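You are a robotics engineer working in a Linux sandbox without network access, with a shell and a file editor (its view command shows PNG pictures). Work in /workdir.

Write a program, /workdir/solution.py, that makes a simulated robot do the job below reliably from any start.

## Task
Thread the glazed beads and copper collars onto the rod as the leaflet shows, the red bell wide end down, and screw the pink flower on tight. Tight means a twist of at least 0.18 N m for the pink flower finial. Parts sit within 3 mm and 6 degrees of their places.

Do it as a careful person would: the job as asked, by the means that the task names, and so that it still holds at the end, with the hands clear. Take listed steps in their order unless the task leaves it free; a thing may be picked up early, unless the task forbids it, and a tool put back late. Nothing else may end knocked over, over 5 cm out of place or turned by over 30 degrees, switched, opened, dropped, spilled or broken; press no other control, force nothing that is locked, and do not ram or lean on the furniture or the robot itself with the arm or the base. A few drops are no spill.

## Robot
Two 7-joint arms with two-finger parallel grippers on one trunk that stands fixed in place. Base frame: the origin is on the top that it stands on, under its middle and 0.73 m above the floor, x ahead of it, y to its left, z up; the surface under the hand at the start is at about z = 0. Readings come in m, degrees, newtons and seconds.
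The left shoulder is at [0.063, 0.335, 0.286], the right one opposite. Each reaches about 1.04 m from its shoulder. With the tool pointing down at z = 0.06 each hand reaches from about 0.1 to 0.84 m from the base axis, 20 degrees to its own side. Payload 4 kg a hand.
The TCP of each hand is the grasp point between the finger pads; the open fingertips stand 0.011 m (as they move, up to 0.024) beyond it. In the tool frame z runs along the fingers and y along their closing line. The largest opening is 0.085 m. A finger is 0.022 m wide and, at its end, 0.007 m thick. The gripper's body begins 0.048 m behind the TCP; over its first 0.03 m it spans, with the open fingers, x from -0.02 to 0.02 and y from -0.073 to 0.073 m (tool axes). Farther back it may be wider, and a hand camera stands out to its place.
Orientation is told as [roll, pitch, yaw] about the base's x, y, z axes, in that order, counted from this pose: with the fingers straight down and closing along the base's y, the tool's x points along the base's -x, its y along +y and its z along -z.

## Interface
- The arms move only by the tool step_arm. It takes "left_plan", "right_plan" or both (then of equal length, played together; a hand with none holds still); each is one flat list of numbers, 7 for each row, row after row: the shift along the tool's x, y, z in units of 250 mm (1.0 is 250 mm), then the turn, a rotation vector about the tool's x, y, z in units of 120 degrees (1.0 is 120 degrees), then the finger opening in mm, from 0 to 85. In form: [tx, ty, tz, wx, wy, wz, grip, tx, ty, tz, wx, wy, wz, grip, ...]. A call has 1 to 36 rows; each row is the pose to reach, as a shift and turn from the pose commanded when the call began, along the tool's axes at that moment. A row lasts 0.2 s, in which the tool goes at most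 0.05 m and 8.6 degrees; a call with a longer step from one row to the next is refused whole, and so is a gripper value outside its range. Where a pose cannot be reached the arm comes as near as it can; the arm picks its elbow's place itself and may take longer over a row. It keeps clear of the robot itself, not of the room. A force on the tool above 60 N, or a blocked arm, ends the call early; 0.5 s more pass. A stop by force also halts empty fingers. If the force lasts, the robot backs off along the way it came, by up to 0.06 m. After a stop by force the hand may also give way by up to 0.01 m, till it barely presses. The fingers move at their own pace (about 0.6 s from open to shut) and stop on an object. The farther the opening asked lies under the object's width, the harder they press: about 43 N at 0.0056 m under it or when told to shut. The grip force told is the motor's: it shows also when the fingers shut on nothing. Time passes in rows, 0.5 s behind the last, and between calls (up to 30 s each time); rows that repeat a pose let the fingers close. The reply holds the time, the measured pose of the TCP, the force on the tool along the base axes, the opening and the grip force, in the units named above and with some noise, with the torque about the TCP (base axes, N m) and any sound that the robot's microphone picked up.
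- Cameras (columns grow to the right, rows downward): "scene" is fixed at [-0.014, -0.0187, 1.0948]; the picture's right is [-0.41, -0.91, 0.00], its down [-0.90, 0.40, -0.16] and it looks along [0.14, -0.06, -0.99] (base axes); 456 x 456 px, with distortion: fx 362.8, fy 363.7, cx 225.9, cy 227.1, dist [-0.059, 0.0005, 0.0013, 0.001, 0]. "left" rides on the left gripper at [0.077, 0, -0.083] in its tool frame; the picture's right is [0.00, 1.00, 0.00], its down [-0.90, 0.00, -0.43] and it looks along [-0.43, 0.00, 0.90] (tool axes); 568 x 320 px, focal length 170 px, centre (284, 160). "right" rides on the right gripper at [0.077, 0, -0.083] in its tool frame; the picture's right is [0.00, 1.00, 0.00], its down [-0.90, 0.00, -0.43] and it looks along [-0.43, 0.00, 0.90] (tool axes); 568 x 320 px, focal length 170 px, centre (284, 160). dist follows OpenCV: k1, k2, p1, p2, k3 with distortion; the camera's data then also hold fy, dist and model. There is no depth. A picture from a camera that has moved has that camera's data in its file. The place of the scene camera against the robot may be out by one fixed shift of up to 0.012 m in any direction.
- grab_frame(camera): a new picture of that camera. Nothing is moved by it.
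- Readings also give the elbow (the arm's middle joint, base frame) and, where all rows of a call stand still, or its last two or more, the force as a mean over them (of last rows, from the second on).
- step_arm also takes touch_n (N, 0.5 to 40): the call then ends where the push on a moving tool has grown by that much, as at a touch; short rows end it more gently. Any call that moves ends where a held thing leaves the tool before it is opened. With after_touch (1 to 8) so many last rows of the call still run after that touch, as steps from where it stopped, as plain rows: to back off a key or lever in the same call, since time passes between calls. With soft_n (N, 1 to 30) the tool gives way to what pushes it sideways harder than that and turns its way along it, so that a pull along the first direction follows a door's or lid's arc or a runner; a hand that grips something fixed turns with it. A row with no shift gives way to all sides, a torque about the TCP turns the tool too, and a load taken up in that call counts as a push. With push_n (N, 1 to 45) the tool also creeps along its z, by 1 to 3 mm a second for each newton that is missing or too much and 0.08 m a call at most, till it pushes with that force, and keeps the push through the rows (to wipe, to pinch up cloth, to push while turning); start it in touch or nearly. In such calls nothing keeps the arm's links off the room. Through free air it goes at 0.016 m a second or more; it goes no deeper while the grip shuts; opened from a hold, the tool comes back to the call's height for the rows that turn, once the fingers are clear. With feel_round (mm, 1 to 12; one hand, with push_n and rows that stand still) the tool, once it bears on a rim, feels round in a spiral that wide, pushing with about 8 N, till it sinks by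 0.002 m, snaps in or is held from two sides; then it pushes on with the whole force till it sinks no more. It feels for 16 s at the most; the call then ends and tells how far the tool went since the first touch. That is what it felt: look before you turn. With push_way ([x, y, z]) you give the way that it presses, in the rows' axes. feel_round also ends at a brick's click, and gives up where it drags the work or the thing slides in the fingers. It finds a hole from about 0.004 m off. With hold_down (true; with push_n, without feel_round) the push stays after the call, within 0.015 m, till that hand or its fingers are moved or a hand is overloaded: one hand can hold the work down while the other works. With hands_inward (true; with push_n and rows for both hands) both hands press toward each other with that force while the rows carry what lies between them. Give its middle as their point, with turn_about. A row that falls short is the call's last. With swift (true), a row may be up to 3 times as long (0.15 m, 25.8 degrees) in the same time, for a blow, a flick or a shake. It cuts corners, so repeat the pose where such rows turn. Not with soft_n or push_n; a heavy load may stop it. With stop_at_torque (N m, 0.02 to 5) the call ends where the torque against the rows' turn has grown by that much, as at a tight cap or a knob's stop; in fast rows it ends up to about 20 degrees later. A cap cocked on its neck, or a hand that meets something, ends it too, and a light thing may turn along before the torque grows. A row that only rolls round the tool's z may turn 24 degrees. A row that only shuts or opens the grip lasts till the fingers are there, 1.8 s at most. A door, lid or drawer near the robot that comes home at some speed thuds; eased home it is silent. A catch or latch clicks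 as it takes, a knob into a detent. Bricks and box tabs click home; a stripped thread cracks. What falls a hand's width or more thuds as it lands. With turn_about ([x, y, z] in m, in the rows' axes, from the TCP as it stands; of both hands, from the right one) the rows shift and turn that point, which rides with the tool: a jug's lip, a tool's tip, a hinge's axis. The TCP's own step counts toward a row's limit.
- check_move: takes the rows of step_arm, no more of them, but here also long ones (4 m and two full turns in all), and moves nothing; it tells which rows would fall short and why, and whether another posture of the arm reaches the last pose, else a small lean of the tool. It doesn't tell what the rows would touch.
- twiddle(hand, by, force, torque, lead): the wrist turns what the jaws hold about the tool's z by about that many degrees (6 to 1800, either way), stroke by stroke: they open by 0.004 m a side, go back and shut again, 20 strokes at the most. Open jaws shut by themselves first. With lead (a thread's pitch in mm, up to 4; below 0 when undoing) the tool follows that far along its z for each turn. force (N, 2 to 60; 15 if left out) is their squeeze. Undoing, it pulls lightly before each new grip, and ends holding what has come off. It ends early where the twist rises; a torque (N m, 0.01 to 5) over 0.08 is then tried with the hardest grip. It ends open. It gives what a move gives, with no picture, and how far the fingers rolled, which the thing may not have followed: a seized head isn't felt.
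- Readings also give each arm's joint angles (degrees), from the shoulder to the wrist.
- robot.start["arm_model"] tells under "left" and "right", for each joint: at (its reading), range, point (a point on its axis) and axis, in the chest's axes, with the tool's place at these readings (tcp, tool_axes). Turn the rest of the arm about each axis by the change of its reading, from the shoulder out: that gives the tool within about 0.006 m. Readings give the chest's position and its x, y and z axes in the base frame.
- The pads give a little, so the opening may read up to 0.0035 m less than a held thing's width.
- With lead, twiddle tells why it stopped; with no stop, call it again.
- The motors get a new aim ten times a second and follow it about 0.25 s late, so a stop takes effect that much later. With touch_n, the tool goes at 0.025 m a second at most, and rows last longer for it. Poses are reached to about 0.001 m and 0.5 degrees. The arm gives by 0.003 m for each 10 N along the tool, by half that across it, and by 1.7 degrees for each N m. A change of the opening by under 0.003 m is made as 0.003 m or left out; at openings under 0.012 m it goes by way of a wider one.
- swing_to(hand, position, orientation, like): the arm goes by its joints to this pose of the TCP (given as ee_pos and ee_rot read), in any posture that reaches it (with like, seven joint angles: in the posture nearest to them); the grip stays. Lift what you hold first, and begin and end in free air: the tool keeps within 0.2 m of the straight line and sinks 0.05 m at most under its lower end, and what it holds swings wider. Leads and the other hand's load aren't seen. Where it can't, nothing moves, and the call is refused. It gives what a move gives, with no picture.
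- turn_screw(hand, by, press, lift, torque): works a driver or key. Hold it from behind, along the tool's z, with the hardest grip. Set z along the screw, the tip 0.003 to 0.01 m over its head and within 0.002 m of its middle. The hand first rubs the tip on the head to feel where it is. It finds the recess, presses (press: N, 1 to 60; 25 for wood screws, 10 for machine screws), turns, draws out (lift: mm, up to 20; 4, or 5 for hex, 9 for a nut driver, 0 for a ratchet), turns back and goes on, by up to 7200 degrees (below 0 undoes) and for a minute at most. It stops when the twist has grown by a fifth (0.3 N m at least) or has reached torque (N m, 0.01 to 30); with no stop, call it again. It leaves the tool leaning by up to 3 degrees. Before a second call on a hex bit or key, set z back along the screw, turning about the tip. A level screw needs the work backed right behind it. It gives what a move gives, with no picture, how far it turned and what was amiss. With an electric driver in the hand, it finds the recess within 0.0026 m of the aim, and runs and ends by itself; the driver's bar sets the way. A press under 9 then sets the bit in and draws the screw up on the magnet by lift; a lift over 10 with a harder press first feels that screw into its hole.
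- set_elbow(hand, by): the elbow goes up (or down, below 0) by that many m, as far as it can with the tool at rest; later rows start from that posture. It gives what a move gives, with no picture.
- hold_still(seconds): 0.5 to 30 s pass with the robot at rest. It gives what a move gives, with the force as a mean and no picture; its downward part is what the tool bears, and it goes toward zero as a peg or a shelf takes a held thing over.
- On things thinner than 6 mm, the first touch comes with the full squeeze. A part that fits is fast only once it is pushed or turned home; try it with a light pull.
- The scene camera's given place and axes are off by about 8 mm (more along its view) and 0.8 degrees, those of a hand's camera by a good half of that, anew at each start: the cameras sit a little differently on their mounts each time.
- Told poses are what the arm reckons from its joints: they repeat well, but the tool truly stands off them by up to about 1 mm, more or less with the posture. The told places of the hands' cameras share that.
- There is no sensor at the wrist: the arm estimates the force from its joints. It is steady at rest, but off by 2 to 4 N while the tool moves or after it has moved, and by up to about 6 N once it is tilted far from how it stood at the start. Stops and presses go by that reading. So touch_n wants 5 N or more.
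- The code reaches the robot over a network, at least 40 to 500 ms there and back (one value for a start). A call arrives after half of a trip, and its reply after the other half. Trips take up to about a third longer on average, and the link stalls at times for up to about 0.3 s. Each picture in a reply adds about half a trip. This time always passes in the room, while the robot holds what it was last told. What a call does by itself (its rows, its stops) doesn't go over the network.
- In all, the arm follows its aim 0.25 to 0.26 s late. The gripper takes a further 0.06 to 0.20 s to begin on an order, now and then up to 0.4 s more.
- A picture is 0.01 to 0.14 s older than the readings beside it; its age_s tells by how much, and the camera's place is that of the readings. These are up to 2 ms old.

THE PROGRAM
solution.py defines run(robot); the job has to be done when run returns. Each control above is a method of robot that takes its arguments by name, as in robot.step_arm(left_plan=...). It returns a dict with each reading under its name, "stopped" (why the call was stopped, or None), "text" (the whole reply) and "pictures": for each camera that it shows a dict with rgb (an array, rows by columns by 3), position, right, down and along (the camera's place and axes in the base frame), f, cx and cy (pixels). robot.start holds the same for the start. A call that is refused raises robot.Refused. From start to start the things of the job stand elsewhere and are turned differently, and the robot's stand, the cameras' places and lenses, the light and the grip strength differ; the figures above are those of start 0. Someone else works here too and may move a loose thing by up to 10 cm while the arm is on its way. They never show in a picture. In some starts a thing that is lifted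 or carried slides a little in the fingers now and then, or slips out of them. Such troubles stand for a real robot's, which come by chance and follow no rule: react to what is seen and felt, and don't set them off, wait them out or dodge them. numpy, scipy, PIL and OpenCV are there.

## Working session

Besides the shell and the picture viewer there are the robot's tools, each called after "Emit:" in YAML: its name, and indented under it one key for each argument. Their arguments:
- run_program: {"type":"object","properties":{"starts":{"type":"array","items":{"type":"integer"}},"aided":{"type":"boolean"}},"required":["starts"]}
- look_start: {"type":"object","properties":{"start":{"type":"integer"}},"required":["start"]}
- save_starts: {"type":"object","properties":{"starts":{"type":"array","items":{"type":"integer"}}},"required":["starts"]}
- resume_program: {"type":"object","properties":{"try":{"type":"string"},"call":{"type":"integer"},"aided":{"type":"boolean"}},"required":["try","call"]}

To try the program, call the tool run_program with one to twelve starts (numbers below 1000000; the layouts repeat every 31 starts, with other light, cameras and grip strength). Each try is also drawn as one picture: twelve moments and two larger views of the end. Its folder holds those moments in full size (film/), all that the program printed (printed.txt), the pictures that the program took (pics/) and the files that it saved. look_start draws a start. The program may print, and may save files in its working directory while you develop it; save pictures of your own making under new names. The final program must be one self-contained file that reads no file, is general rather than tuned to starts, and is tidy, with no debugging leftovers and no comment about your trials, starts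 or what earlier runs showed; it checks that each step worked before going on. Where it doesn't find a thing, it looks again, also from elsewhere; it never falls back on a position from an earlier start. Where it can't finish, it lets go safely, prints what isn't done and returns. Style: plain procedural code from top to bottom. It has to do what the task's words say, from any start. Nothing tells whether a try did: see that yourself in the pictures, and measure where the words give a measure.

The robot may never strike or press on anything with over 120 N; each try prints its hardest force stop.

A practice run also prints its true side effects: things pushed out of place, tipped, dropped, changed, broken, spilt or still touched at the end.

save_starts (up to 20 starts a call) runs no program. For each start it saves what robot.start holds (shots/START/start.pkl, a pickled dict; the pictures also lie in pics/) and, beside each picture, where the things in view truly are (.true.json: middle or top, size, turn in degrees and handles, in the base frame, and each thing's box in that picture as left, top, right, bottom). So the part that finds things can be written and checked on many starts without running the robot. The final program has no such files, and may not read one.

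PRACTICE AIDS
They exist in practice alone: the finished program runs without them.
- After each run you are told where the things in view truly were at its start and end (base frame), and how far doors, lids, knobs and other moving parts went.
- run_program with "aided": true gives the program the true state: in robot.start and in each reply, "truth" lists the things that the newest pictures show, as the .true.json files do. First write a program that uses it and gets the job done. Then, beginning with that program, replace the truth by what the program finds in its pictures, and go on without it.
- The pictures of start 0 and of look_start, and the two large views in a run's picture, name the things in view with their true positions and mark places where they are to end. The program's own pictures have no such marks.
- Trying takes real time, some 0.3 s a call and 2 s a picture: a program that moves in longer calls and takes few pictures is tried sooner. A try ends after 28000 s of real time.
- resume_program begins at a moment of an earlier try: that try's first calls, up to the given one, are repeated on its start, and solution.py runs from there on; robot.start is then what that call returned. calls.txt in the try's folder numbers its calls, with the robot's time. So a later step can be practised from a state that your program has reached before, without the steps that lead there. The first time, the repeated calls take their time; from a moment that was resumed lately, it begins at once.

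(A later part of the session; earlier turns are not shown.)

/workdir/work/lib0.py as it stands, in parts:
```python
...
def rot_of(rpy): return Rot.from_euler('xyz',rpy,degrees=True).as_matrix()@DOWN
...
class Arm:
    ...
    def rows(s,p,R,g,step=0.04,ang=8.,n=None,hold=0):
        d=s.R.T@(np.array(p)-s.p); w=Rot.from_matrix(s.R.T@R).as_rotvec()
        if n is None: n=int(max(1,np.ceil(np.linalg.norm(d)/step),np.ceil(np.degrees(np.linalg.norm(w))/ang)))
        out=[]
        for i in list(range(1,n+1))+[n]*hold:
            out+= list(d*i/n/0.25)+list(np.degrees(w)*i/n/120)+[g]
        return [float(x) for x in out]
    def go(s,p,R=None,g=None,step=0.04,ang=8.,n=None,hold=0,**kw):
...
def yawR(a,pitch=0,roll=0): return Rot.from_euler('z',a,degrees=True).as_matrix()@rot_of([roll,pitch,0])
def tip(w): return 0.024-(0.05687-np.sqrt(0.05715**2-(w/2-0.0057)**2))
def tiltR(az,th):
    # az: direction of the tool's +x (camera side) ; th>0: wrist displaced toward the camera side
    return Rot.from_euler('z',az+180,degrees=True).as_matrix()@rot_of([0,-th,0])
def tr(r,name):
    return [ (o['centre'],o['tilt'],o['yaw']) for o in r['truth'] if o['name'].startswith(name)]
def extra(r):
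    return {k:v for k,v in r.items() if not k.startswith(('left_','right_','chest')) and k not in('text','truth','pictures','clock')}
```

View /workdir/runs/004_start0/film.png

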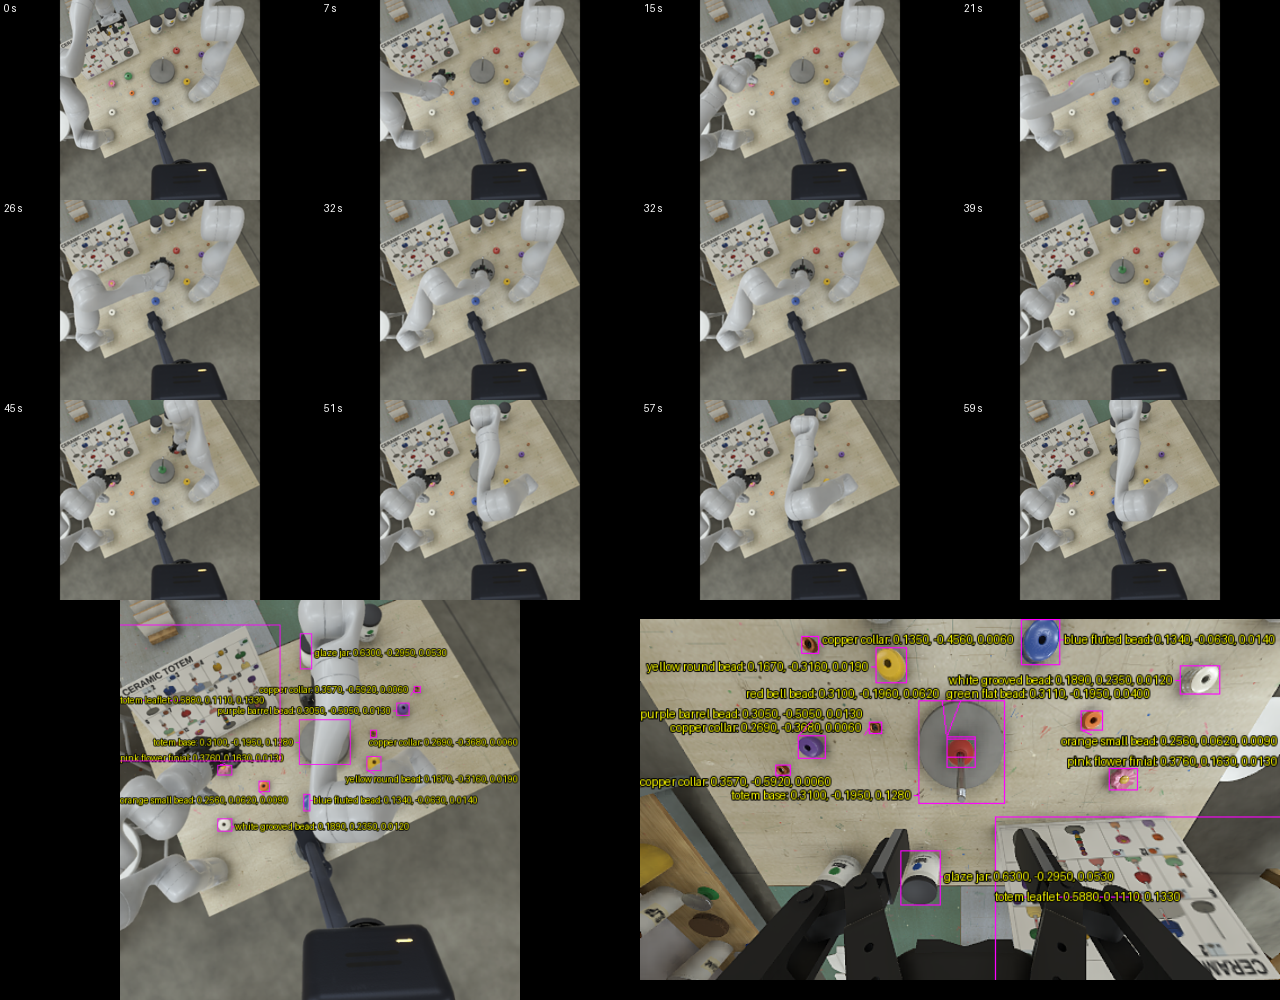

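```bash
cd /workdir; ls runs/004_start0/pics/*.png | xargs -n1 basename | tr '\n' ' '; cat > work/mont.py <<'E'
import sys,cv2,numpy as np,glob
# mont.py out cols scale crop(x0,y0,x1,y1|-) files...
out,cols,sc,crop=sys.argv[1],int(sys.argv[2]),float(sys.argv[3]),sys.argv[4]
ims=[]
for f in sys.argv[5:]:
    i=cv2.imread(f)
    if crop!='-':
        a=[int(v) for v in crop.split(',')]; i=i[a[1]:a[3],a[0]:a[2]]
    i=cv2.resize(i,None,fx=sc,fy=sc,interpolation=cv2.INTER_CUBIC if sc>1 else cv2.INTER_AREA)
    cv2.putText(i,f.split('/')[-1][:-4],(3,12),0,.45,(255,0,255),1); ims.append(i)
H=max(i.shape[0] for i in ims);W=max(i.shape[1] for i in ims)
ims=[cv2.copyMakeBorder(i,0,H-i.shape[0],0,W-i.shape[1],0) for i in ims]
while len(ims)%cols: ims.append(np.zeros_like(ims[0]))
cv2.imwrite(out,np.vstack([np.hstack(ims[k:k+cols]) for k in range(0,len(ims),cols)]))
E
python3 work/mont.py work/a.png 4 1.6 154,60,414,320 $(ls runs/004_start0/pics/*.png | grep -v 000_ | head -16)
```

```text
000_left.png 000_right.png 000_scene.png 004_left.png 006_left.png 008_left.png 011_left.png 013_left.png 014_right.png 017_left.png 019_left.png 023_left.png 025_left.png 027_left.png 034_right.png 036_right.png 039_right.png 041_right.png 044_right.png 046_right.png 
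```

View /workdir/work/a.png

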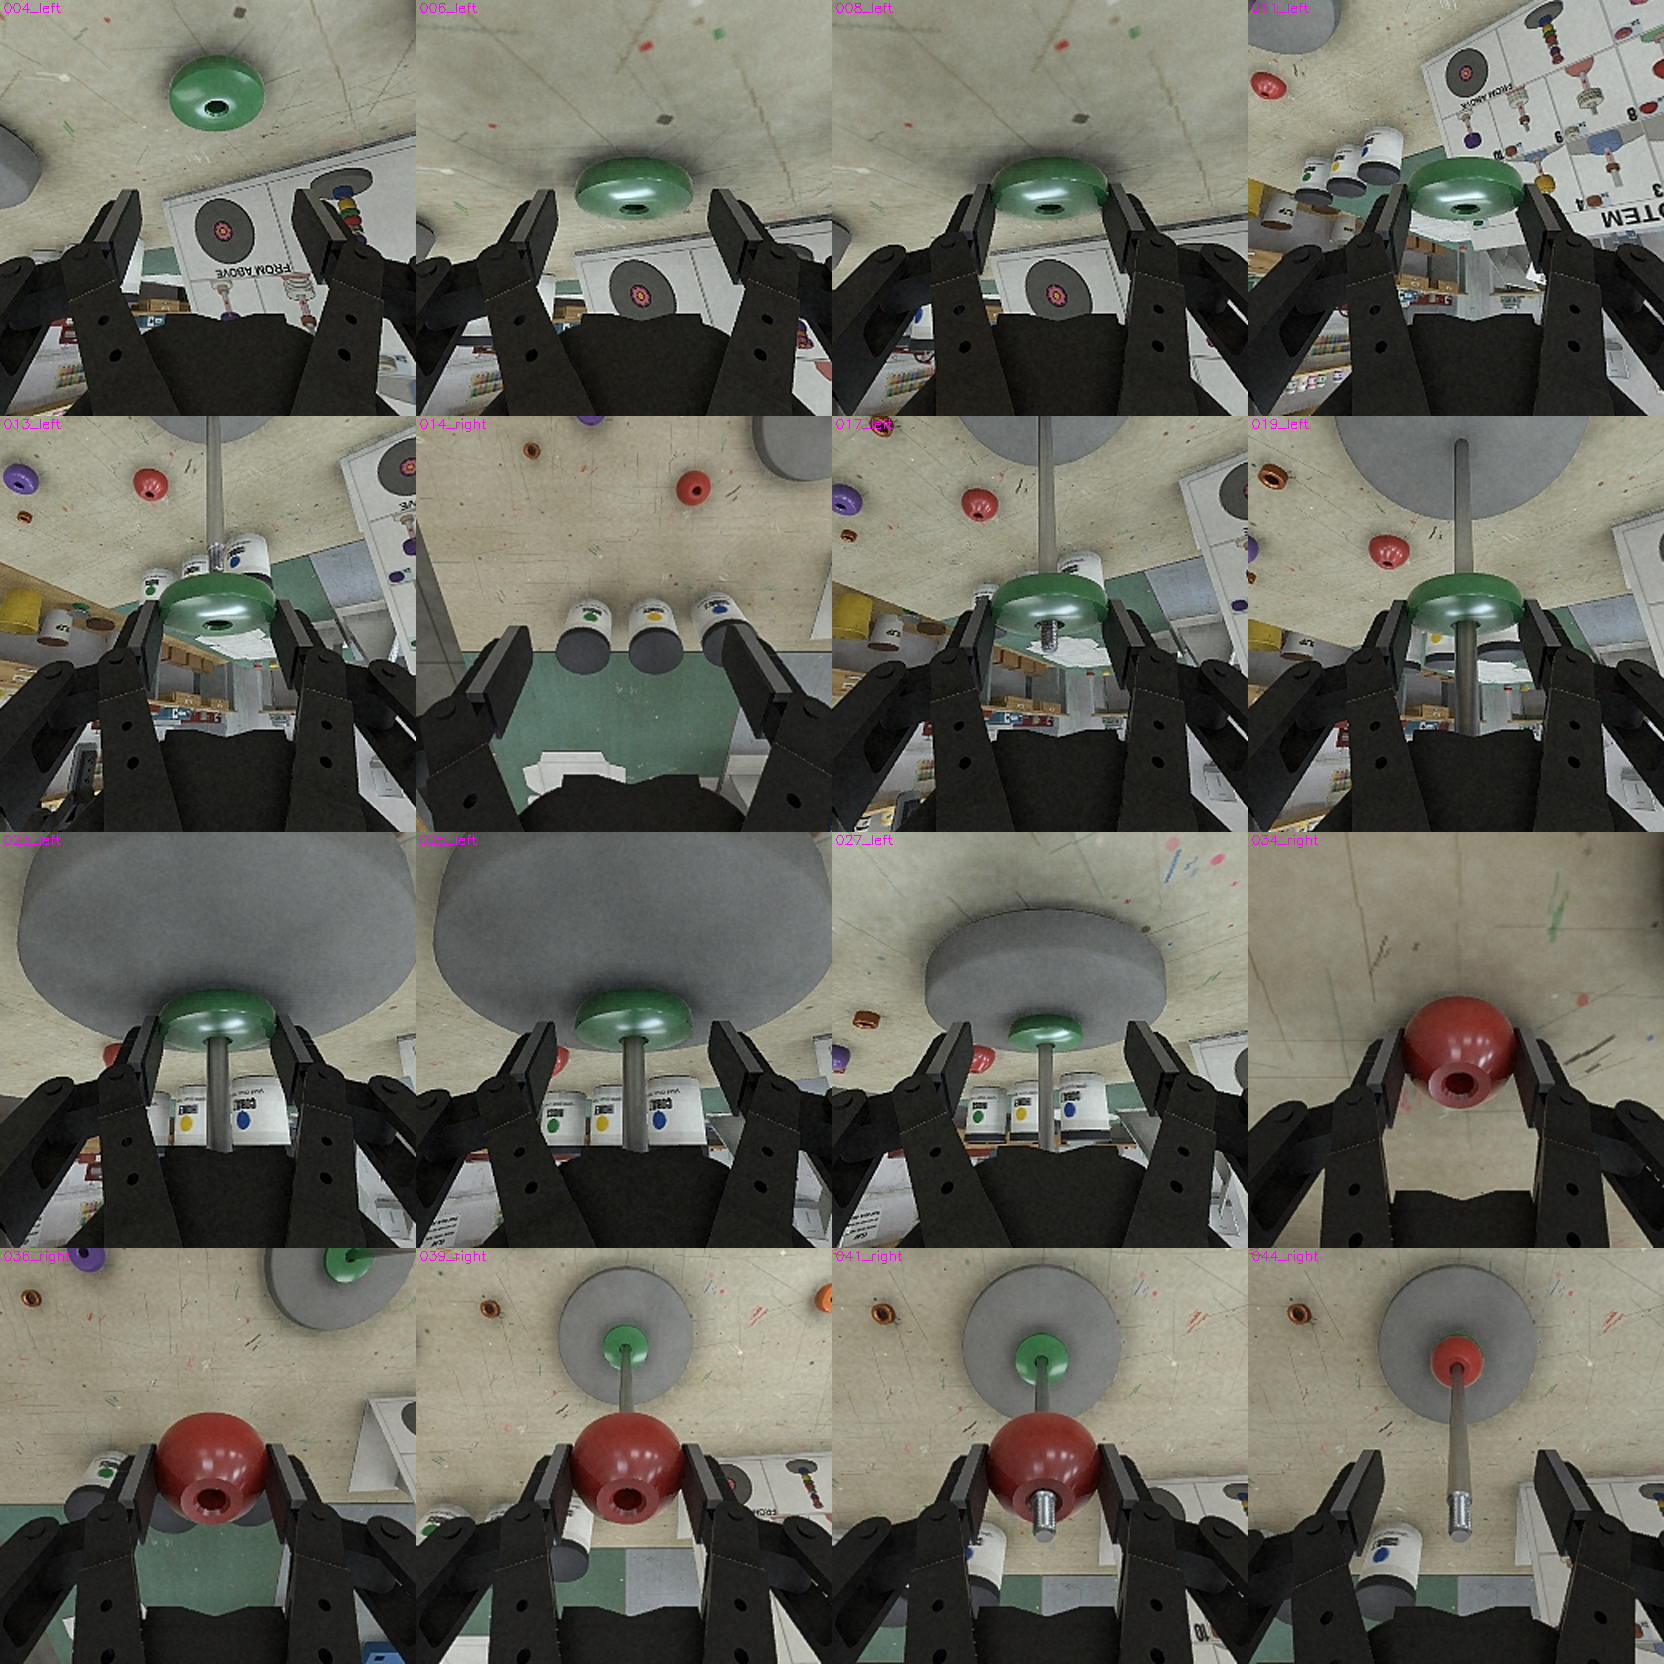

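```bash
cd /workdir; cat > work/mast.py <<'E'
import pickle,cv2,numpy as np
def proj(c,P):
    v=np.array(P,float)-c['position'];z=v@c['along'];x=v@c['right']/z;y=v@c['down']/z
    r2=x*x+y*y;k=c.get('dist',[0]*5);s=1+k[0]*r2+k[1]*r2*r2
    return np.stack([c['cx']+c['f']*x*s,c['cy']+c.get('fy',c['f'])*y*s],-1)
T=[]
for i in (3,13,17,18,2,8):
    c=pickle.load(open(f'shots/{i}/start.pkl','rb'))['pictures']['scene']
    im=cv2.resize(c['rgb'][...,::-1],None,fx=3,fy=3,interpolation=cv2.INTER_CUBIC)
    def line(P,col): cv2.polylines(im,[np.int32((proj(c,P)+.5)*3)],False,col,1,cv2.LINE_AA)
    a=np.linspace(0,6.283,40)
    for z in (0,0.05): line(np.c_[0.045*np.cos(a),0.045*np.sin(a),a*0+z],(0,255,0))
    for z in (0.08,): line([[.06,.02,z],[.06,-.02,z],[-.1,-.02,z],[-.1,.02,z],[.06,.02,z]],(0,0,255))
    line([[-0.03,0,0.08],[-0.12,0,0.4],[-0.21,0,0.72]],(255,0,255))
    for y in (.33,-.33):
        line(np.c_[.06+0.046*np.cos(a),y+0.046*np.sin(a),a*0],(0,255,0))
    u=np.int32(proj(c,[0,0,0.15])*3)
    im=cv2.copyMakeBorder(im,400,400,400,400,0)
    T.append(im[u[1]+400-330:u[1]+400+270,u[0]+400-270:u[0]+400+270])
cv2.imwrite('work/a.png',np.vstack([np.hstack(T[:3]),np.hstack(T[3:])]))
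E
python3 work/mast.py
```

```text
(no output)
```

View /workdir/work/a.png

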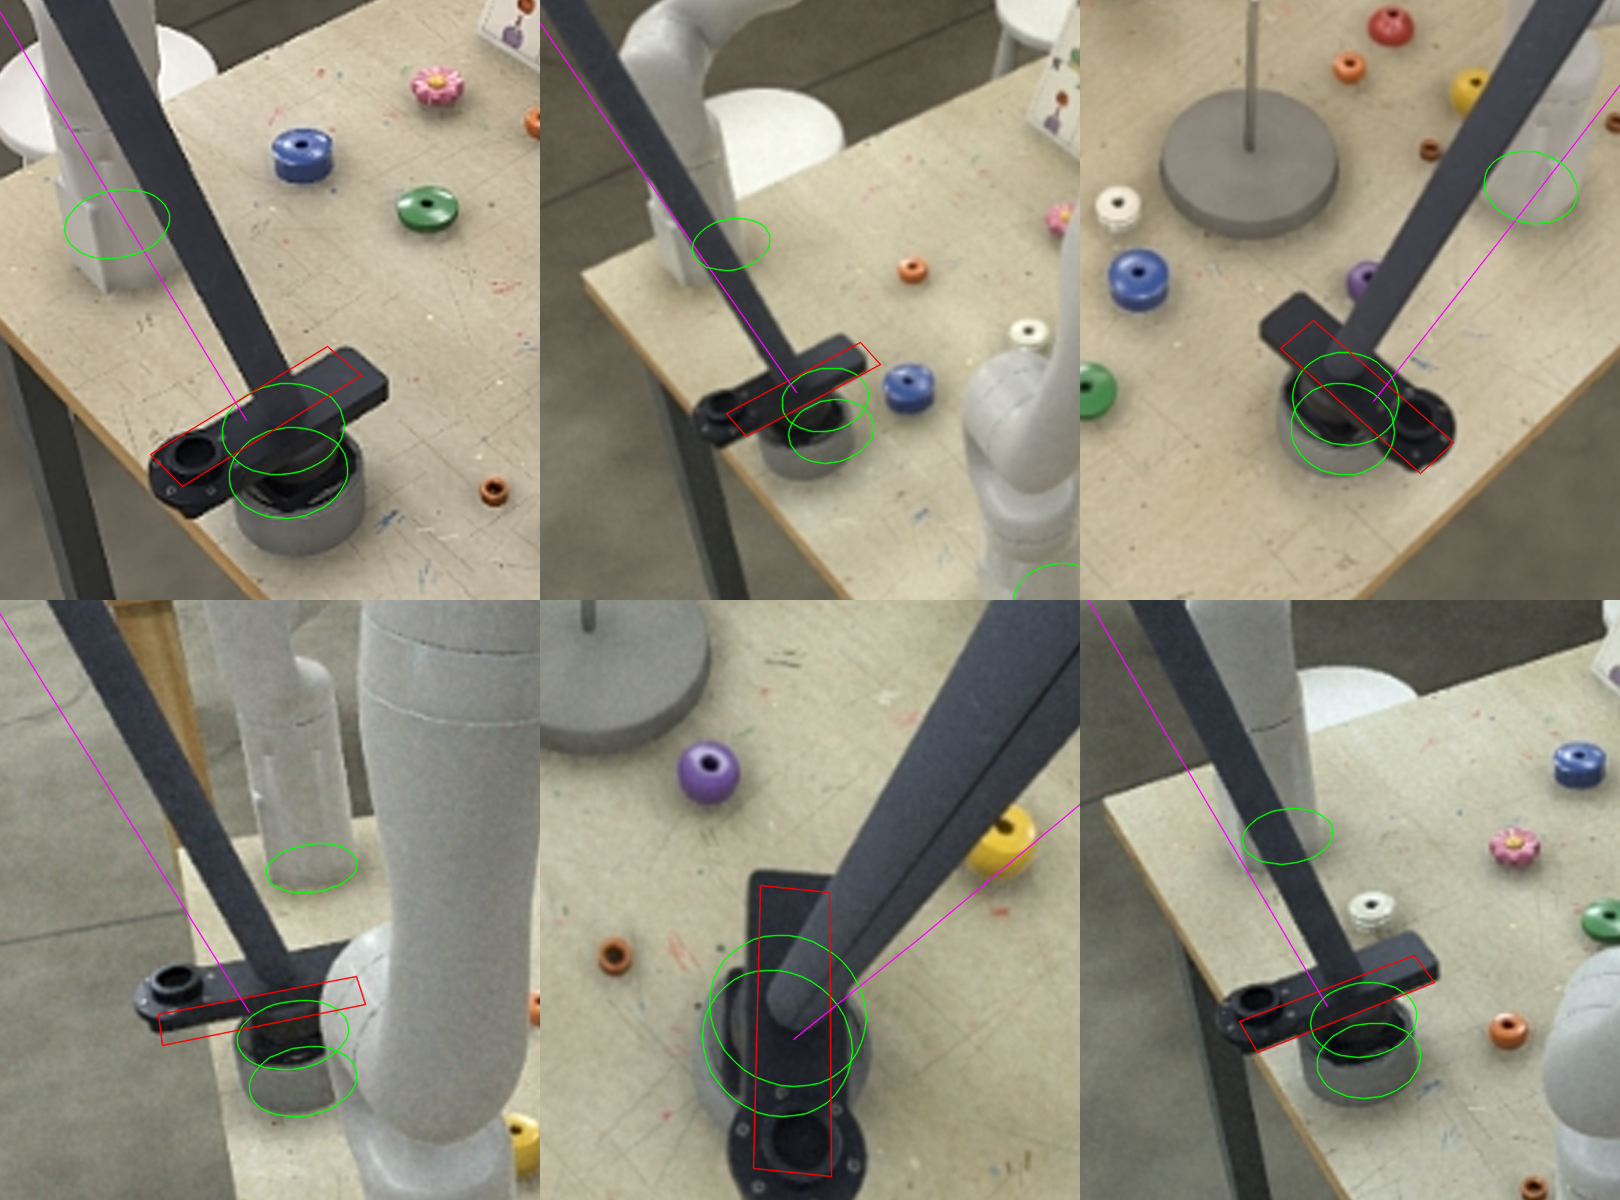

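```bash
cd /workdir; cat work/lib0.py > solution.py; cat >> solution.py <<'E'
import re
def plan(A,poses,g):
    out=[]
    for p,R in poses:
        out+=list(A.R.T@(np.array(p)-A.p)/0.25)+list(np.degrees(Rot.from_matrix(A.R.T@R).as_rotvec())/120)+[g]
    return [float(v) for v in out]
def run(robot):
    L=Arm(robot,'left');Rr=Arm(robot,'right')
    t0=time.time()
    Rr.go([0.35,-0.55,0.4])
    L.go([0.3,0.1,0.35],tiltR(90,20))
    for g in (30,):
      for th in (35,0):
        for az in (0,30,60,90):
            u=np.array([np.cos(np.radians(az)),np.sin(np.radians(az)),0])
            out=[]
            for z in (0.026,0.06,0.1,0.2,0.35):
                R=tiltR(az if az<80 else 70,th)
                P=[(u*0.17+[0,0,0.35],R),(u*0.17+[0,0,z],R),(np.array([0,0,z])-u*0.05,R)]
                r=robot.check_move(left_plan=plan(L,P,g))
                print(th,az,z,r['text'][22:200])
    print('time',time.time()-t0)
    # flower onto the bare rod
    rod=np.array([0.31,-0.195,0.256])
    def snap(h,name):
        r=robot.grab_frame(camera=h); print('  truth',name,tr(r,name),tr(r,'totem base')); return r
    c=np.array([0.376,0.163,0.013]); w=0.05
    p=np.array([c[0],c[1],tip(w)+0.004]); off=p-c
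    R=yawR(-66+22.5)
    L.go(p+[0,0,0.3],R,70)
    L.go(p+[0,0,0.06]); snap('left','pink')
    L.go(p,step=0.02,hold=1); r=L.go(p,g=40,hold=2); snap('left','pink')
    L.go(p+[0,0,0.3]); 
    L.go(rod+off+[0,0,0.013+0.012],hold=2); snap('left','pink')
    r=L.go(rod+off+[0,0,-0.01],touch_n=6); print(extra(r)); snap('left','pink')
    for k in range(3):
        r=robot.twiddle(hand='left',by=720,force=20,torque=0.25,lead=1.25); print(extra(r),r['left_ee_pos'],r['left_ee_rot'],r['left_force'],r['left_torque'],r['left_width'],r['clock']); snap('left','pink')
E
```

```text
(no output)
```

Emit:
run_program:
  starts: [0]
  aided: true

```text
start 0: the program ran to its end; ended at 227 s after 59 calls; force stops 0; side effects: none; picture: runs/005_start0/film.png
truly, at the start (base frame, m): blue fluted bead middle [0.134, -0.063, 0.014], turned 145.0 degrees; copper collar middle [0.357, -0.592, 0.006], turned 58.0 degrees; yellow round bead middle [0.167, -0.316, 0.019], turned 52.0 degrees; green flat bead middle [0.378, 0.037, 0.008], turned -175.0 degrees; red bell bead middle [0.41, -0.355, 0.014], turned 19.0 degrees; white grooved bead middle [0.189, 0.235, 0.012], turned 23.0 degrees; copper collar middle [0.269, -0.368, 0.006], turned -124.0 degrees; purple barrel bead middle [0.305, -0.505, 0.013], turned -36.0 degrees; orange small bead middle [0.256, 0.062, 0.009], turned 12.0 degrees; pink flower finial middle [0.376, 0.163, 0.013], turned 114.0 degrees; totem leaflet middle [0.588, 0.111, 0.133], turned -86.0 degrees; glaze jar middle [0.645, -0.41, 0.053], turned -90.0 degrees; glaze jar middle [0.645, -0.525, 0.053], turned -104.0 degrees; glaze jar middle [0.63, -0.295, 0.053], turned -76.0 degrees; totem base middle [0.31, -0.195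, 0.128], turned -90.0 degrees
truly, at the end (base frame, m): blue fluted bead middle [0.134, -0.063, 0.014], turned 145.0 degrees; copper collar middle [0.357, -0.592, 0.006], turned 58.0 degrees; yellow round bead middle [0.167, -0.316, 0.019], turned 52.0 degrees; green flat bead middle [0.378, 0.037, 0.008], turned -175.0 degrees; copper collar middle [0.135, -0.456, 0.006], turned -95.0 degrees; red bell bead middle [0.41, -0.355, 0.014], turned 19.0 degrees; white grooved bead middle [0.189, 0.235, 0.012], turned 23.0 degrees; copper collar middle [0.269, -0.368, 0.006], turned -124.0 degrees; purple barrel bead middle [0.305, -0.505, 0.013], turned -36.0 degrees; orange small bead middle [0.256, 0.062, 0.009], turned 12.0 degrees; pink flower finial middle [0.31, -0.194, 0.256], turned 113.0 degrees; totem base middle [0.31, -0.194, 0.128], turned -91.0 degrees; glaze jar middle [0.63, -0.295, 0.053], turned -76.0 degrees; totem leaflet middle [0.588, 0.111, 0.133], turned -86.0 degrees
, -90.0)]
left go [ 0.31   -0.195   0.2579] [  0.    0.  -43.5] -> [ 0.3103 -0.1952  0.275 ] [-0.3, 0.1, -43.6] F [-1.5, -0.8, 0.6] w 0.0468 41.3 [40.8, 54.5, -71.7, 53.4, 51.0, 98.0, 132.4] stopped in row 1 (left hand): the force on the tool changed by as much as was asked; the commanded pose now lies on the row's line, as far along as the tool got t 31.5 []
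clock: 31.5
left_ee_pos: [0.3103, -0.1952, 0.275]
left_ee_rot: [-0.3, 0.1, -43.6]
left_force: [-1.5, -0.8, 0.6]
left_torque: [0.07, -0.12, 0.08]
left_width: 0.0468
left_grasp_force: 41.3
left_joint angles: [40.8, 54.5, -71.7, 53.4, 51.0, 98.0, 132.4]
left_elbow: [0.323, 0.116, 0.535]
right_ee_pos: [0.3498, -0.55, 0.3998]
right_ee_rot: [0.0, -0.1, 0.0]
right_force: [1.4, -0.9, 0.6]
right_torque: [0.28, 0.14, 0.13]
right_width: 0.0852
right_grasp_force: 0.1
right_joint angles: [12.7, 9.1, 60.8, 83.7, -8.0, 91.7, -132.5]
right_elbow: [0.1318, -0.3231, 0.6999]
left joints allow a turn about the tool's z of: [50.0, -340.0]
chest position: [0.0, -0.0001, 0.2858]
chest axes: [[1.0, 0.0, 0.0], [0.0, 1.0, 0.0], [0.0, 0.0, 1.0]]
stopped in row 1 (left hand): the force on the tool changed by as much as was asked; the commanded pose now lies on the row's line, as far along as the tool got
{'stopped': "stopped in row 1 (left hand): the force on the tool changed by as much as was asked; the commanded pose now lies on the row's line, as far along as the tool got", "left joints allow a turn about the tool's z of": [50.0, -340.0], 'stopped in row 1 (left hand)': "the force on the tool changed by as much as was asked; the commanded pose now lies on the row's line, as far along as the tool got"}
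  truth pink [([0.31, -0.195, 0.263], 0, 114.0)] [([0.31, -0.195, 0.128], 0, -90.0)]
{'stopped': None, 'fingers rolled': 720.0, 'strokes': 5} [0.3101, -0.1954, 0.2731] [-0.1, -0.2, -43.7] [-0.2, -0.2, -0.5] [0.05, -0.02, 0.07] 0.07 90.9
  truth pink [([0.31, -0.195, 0.261], 0, 113.0)] [([0.31, -0.195, 0.128], 0, -90.0)]
{'stopped': None, 'fingers rolled': 720.0, 'strokes': 5} [0.3097, -0.1947, 0.2722] [-0.4, 0.4, -44.2] [1.4, 0.7, 0.1] [-0.02, 0.13, 0.05] 0.07 151.2
  truth pink [([0.31, -0.195, 0.258], 0, 113.0)] [([0.31, -0.195, 0.128], 0, -90.0)]
{'stopped': 'the twist at the wrist rose to the torque asked for', 'fingers rolled': 684.0, 'strokes': 6} [0.3091, -0.1953, 0.2709] [0.7, 0.1, 46.0] [1.0, -1.2, 0.3] [0.36, 0.17, -0.09] 0.0704 227.0
  truth pink [([0.31, -0.194, 0.256], 0, 113.0)] [([0.31, -0.194, 0.128], 0, -91.0)]
```

```bash
cd /workdir; d=$(ls -d runs/* | tail -1); grep -v -E "^(left_|right_|chest|clock)" $d/printed.txt | sed 's/ (1 is at the shoulder)//; s/the arm would meet the robot.s body/BODY/; s/no clear posture reaches the last pose from here/nocl/' | cut -c1-700
```

```text
right go [ 0.35 -0.55  0.4 ] [ 0.  -0.1  0. ] -> [ 0.35   -0.5502  0.4006] [0.0, -0.2, -0.1] F [1.6, -0.8, -0.3] w 0.0852 0.0 [12.7, 9.0, 60.8, 83.6, -8.0, 91.8, -132.5] None t 1.6 []
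left go [0.3  0.1  0.35] [  0. -20. -90.] -> [0.3005 0.1005 0.3502] [0.1, -20.1, -90.1] F [0.3, 0.2, 0.4] w 0.0852 0.1 [-30.6, 51.0, -125.2, 105.7, 42.8, 85.0, 175.4] None t 5.3 []
35 0 0.026 hort: row 1, 2, 3 (row 1: joint 6, 7 at its end; short by 0.087 m and 49.0 degrees; nocl)
35 0 0.06 hort: row 1, 2, 3 (row 1: joint 6, 7 at its end; short by 0.087 m and 49.0 degrees; nocl)
35 0 0.1 hort: row 1, 2, 3 (row 1: joint 6, 7 at its end; short by 0.087 m and 49.0 degrees; nocl)
35 0 0.2 hort: row 1, 2, 3 (row 1: joint 6, 7 at its end; short by 0.087 m and 49.0 degrees; nocl; it does with the tool
35 0 0.35 hort: row 1, 2, 3 (row 1: joint 6, 7 at its end; short by 0.087 m and 49.0 degrees; another posture of the arm reaches the last pose)
35 30 0.026 hort: row 2, 3 (row 2: joint 6, 7 at its end; short by 0.124 m and 0.0 degrees; nocl)
35 30 0.06 hort: row 2, 3 (row 2: joint 6, 7 at its end; short by 0.086 m and 0.0 degrees; nocl)
35 30 0.1 hort: row 2, 3 (row 2: joint 6, 7 at its end; short by 0.05 m and 0.0 degrees; nocl)
35 30 0.2 hort: row 3 (row 3: BODY; short by 0.021 m and 0.0 degrees; nocl)
35 30 0.35 hort: row 3 (row 3: BODY; short by 0.026 m and 0.0 degrees; nocl)
35 60 0.026 hort: row 2, 3 (row 2: joint 4 at its end; short by 0.214 m and 0.0 degrees; nocl)
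35 60 0.06 hort: row 2, 3 (row 2: joint 4 at its end; short by 0.18 m and 0.0 degrees; nocl)
35 60 0.1 hort: row 2, 3 (row 2: joint 4 at its end; short by 0.141 m and 0.0 degrees; nocl)
35 60 0.2 hort: row 2, 3 (row 2: joint 4 at its end; short by 0.04 m and 0.0 degrees; nocl)
35 60 0.35 hort: row 3 (row 3: BODY; short by 0.052 m and 0.0 degrees; nocl)
35 90 0.026 hort: row 2, 3 (row 2: BODY; short by 0.288 m and 0.0 degrees; nocl)
35 90 0.06 hort: row 2, 3 (row 2: BODY; short by 0.254 m and 0.0 degrees; nocl)
35 90 0.1 hort: row 2, 3 (row 2: BODY; short by 0.212 m and 0.0 degrees; nocl)
35 90 0.2 hort: row 2, 3 (row 2: BODY; short by 0.112 m and 0.0 degrees; nocl)
35 90 0.35 hort: row 3 (row 3: BODY; short by 0.063 m and 0.0 degrees; nocl; it does with the tool turned by [4.0,
0 0 0.026 hort: row 1, 2, 3 (row 1: joint 6, 7 at its end; short by 0.093 m and 53.0 degrees; nocl; it does with the tool
0 0 0.06 hort: row 1, 2, 3 (row 1: joint 6, 7 at its end; short by 0.093 m and 53.0 degrees; nocl)
0 0 0.1 hort: row 1, 2, 3 (row 1: joint 6, 7 at its end; short by 0.093 m and 53.0 degrees; nocl)
0 0 0.2 hort: row 1, 2, 3 (row 1: joint 6, 7 at its end; short by 0.093 m and 53.0 degrees; nocl)
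0 0 0.35 hort: row 1, 2, 3 (row 1: joint 6, 7 at its end; short by 0.093 m and 53.0 degrees; nocl; it does with the tool
0 30 0.026 hort: row 1, 3 (row 1: joint 6, 7 at its end; short by 0.007 m and 4.0 degrees; nocl; it does with the tool tur
0 30 0.06 hort: row 1, 3 (row 1: joint 6, 7 at its end; short by 0.007 m and 4.0 degrees; nocl)
0 30 0.1 hort: row 1, 3 (row 1: joint 6, 7 at its end; short by 0.007 m and 4.0 degrees; nocl; it does with the tool tur
0 30 0.2 hort: row 1, 3 (row 1: joint 6, 7 at its end; short by 0.007 m and 4.0 degrees; nocl)
0 30 0.35 hort: row 1, 2, 3 (row 1: joint 6, 7 at its end; short by 0.007 m and 4.0 degrees; nocl)
0 60 0.026 hort: row 2, 3 (row 2: joint 4 at its end; short by 0.093 m and 0.0 degrees; nocl; it does with the tool turned
0 60 0.06 hort: row 2, 3 (row 2: joint 4 at its end; short by 0.06 m and 0.0 degrees; nocl; it does with the tool turned 
0 60 0.1 hort: row 2, 3 (row 2: joint 4 at its end; short by 0.02 m and 0.0 degrees; nocl; it does with the tool turned 
0 60 0.2 hort: row 3 (row 3: BODY; short by 0.069 m and 0.0 degrees; nocl; it does with the tool turned by [14.0
0 60 0.35 hort: row 3 (row 3: BODY; short by 0.051 m and 0.0 degrees; nocl)
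0 90 0.026 hort: row 2, 3 (row 2: joint 4 at its end; short by 0.109 m and 0.0 degrees; nocl)
0 90 0.06 hort: row 2, 3 (row 2: joint 4 at its end; short by 0.074 m and 0.0 degrees; nocl; it does with the tool turned
0 90 0.1 hort: row 2, 3 (row 2: joint 4 at its end; short by 0.035 m and 0.0 degrees; nocl; it does with the tool turned
0 90 0.2 hort: row 3 (row 3: BODY; short by 0.109 m and 0.0 degrees; nocl; it does with the tool turned by [14.0
0 90 0.35 hort: row 3 (row 3: BODY; short by 0.06 m and 0.0 degrees; nocl; it does with the tool turned by [5.0, 
time 37.082815647125244
left go [0.376  0.163  0.3249] [  0.    0.  -43.5] -> [0.3762 0.1627 0.3256] [-0.2, 0.2, -43.5] F [-1.0, -1.1, 0.9] w 0.0704 0.1 [-26.2, 43.3, -103.5, 93.9, 41.9, 96.4, 147.1] None t 16.1 []
left go [0.376  0.163  0.0849] [  0.    0.  -43.5] -> [0.3763 0.1643 0.0847] [-0.1, 0.1, -43.6] F [-0.7, -1.7, 0.8] w 0.0704 0.1 [-19.2, 59.9, -81.3, 119.4, 66.3, 68.9, 130.3] None t 18.7 []
  truth pink [([0.376, 0.163, 0.013], 0, 114.0)] [([0.31, -0.195, 0.128], 0, -90.0)]
left go [0.376  0.163  0.0249] [  0.    0.  -43.5] -> [0.3765 0.1629 0.0253] [-0.1, 0.1, -43.6] F [-0.2, -0.6, 0.7] w 0.0704 0.0 [-16.0, 65.2, -73.3, 121.7, 75.6, 63.7, 125.0] None t 21.3 []
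left go [0.376  0.163  0.0249] [  0.    0.  -43.5] -> [0.3763 0.163  0.0252] [-0.1, 0.1, -43.6] F [0.7, -1.3, 1.1] w 0.0468 42.3 [-16.0, 65.2, -73.3, 121.7, 75.6, 63.7, 125.0] None t 23.6 []
  truth pink [([0.376, 0.163, 0.013], 0, 114.0)] [([0.31, -0.195, 0.128], 0, -90.0)]
left go [0.376  0.163  0.3249] [  0.    0.  -43.5] -> [0.3763 0.1629 0.3254] [-0.1, 0.1, -43.6] F [-1.0, -0.8, -0.8] w 0.0468 41.7 [-26.5, 42.7, -102.9, 94.0, 41.5, 95.8, 147.8] None t 26.2 []
left go [ 0.31   -0.195   0.2929] [  0.    0.  -43.5] -> [ 0.31   -0.1951  0.2934] [-0.1, 0.1, -43.6] F [0.9, -0.6, 0.3] w 0.0468 41.7 [42.0, 53.7, -72.1, 50.3, 51.2, 100.7, 133.4] None t 29.3 []
  truth pink [([0.31, -0.195, 0.281], 0, 114.0)] [([0.31, -0.195, 0.128], 0, -90.0)]
left go [ 0.31   -0.195   0.2579] [  0.    0.  -43.5] -> [ 0.3103 -0.1952  0.275 ] [-0.3, 0.1, -43.6] F [-1.5, -0.8, 0.6] w 0.0468 41.3 [40.8, 54.5, -71.7, 53.4, 51.0, 98.0, 132.4] stopped in row 1 (left hand): the force on the tool changed by as much as was asked; the commanded pose now lies on the row's line, as far along as the tool got t 31.5 []
left joints allow a turn about the tool's z of: [50.0, -340.0]
stopped in row 1 (left hand): the force on the tool changed by as much as was asked; the commanded pose now lies on the row's line, as far along as the tool got
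{'stopped': "stopped in row 1 (left hand): the force on the tool changed by as much as was asked; the commanded pose now lies on the row's line, as far along as the tool got", "left joints allow a turn about the tool's z of": [50.0, -340.0], 'stopped in row 1 (left hand)': "the force on the tool changed by as much as was asked; the commanded pose now lies on the row's line, as far along as the tool got"}
  truth pink [([0.31, -0.195, 0.263], 0, 114.0)] [([0.31, -0.195, 0.128], 0, -90.0)]
{'stopped': None, 'fingers rolled': 720.0, 'strokes': 5} [0.3101, -0.1954, 0.2731] [-0.1, -0.2, -43.7] [-0.2, -0.2, -0.5] [0.05, -0.02, 0.07] 0.07 90.9
  truth pink [([0.31, -0.195, 0.261], 0, 113.0)] [([0.31, -0.195, 0.128], 0, -90.0)]
{'stopped': None, 'fingers rolled': 720.0, 'strokes': 5} [0.3097, -0.1947, 0.2722] [-0.4, 0.4, -44.2] [1.4, 0.7, 0.1] [-0.02, 0.13, 0.05] 0.07 151.2
  truth pink [([0.31, -0.195, 0.258], 0, 113.0)] [([0.31, -0.195, 0.128], 0, -90.0)]
{'stopped': 'the twist at the wrist rose to the torque asked for', 'fingers rolled': 684.0, 'strokes': 6} [0.3091, -0.1953, 0.2709] [0.7, 0.1, 46.0] [1.0, -1.2, 0.3] [0.36, 0.17, -0.09] 0.0704 227.0
  truth pink [([0.31, -0.194, 0.256], 0, 113.0)] [([0.31, -0.194, 0.128], 0, -91.0)]
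```

```bash
cd /workdir; cat work/lib0.py > solution.py; cat >> solution.py <<'E'
def both(robot,L,Rr,pl,Rl,pr,Rrr):
    n=1
    for A,p,R in((L,pl,Rl),(Rr,pr,Rrr)):
        n=max(n,len(A.rows(p,R,A.g))//7)
    r=robot.step_arm(left_plan=L.rows(pl,Rl,L.g,n=n),right_plan=Rr.rows(pr,Rrr,Rr.g,n=n))
    for A,p,R in((L,pl,Rl),(Rr,pr,Rrr)):
        A.p=np.array(r[A.h+'_ee_pos']);A.R=rot_of(r[A.h+'_ee_rot'])
        print(A.h,np.round(p,3),A.p,r[A.h+'_joint angles'],r['clock'],[k for k in r if 'out of reach' in k])
    return r
def run(robot):
    L=Arm(robot,'left');Rr=Arm(robot,'right')
    log=[]
    def snap(h):
        r=robot.grab_frame(camera=h); A=L if h=='left' else Rr
        log.append(dict(h=h,pic=r['pictures'][h],truth=r['truth'],read=dict(last)))
    last=both(robot,L,Rr,[L.p[0],L.p[1],0.4],L.R,[Rr.p[0],Rr.p[1],0.4],Rr.R)
    for x,y,z,az,th in [(0.42,0.16,0.4,200,0),(0.40,0.45,0.38,270,0),(0.25,0.55,0.36,380,0),(0.30,0.2,0.36,350,0)]:
        last=both(robot,L,Rr,[x,y,z],tiltR(az,th),[x,-y,z],tiltR(-az,th))
        snap('left');snap('right')
    if robot.start['left_ee_pos'][0]==0.5428:
        Rr.go([0.3,-0.4,0.4],tiltR(0,0))
        L.go([0.42,0.15,0.40],tiltR(0,0))
        last=Rr.go([0.45,-0.04,0.50],tiltR(-90,65)); snap('right')
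        last=L.go([0.42,0.15,0.40],tiltR(-90,0)); snap('right')
        last=L.go([0.42,0.15,0.40],g=30,hold=2); snap('right')
    pickle.dump(log,open('log.pkl','wb'))
E
```

```text
(no output)
```

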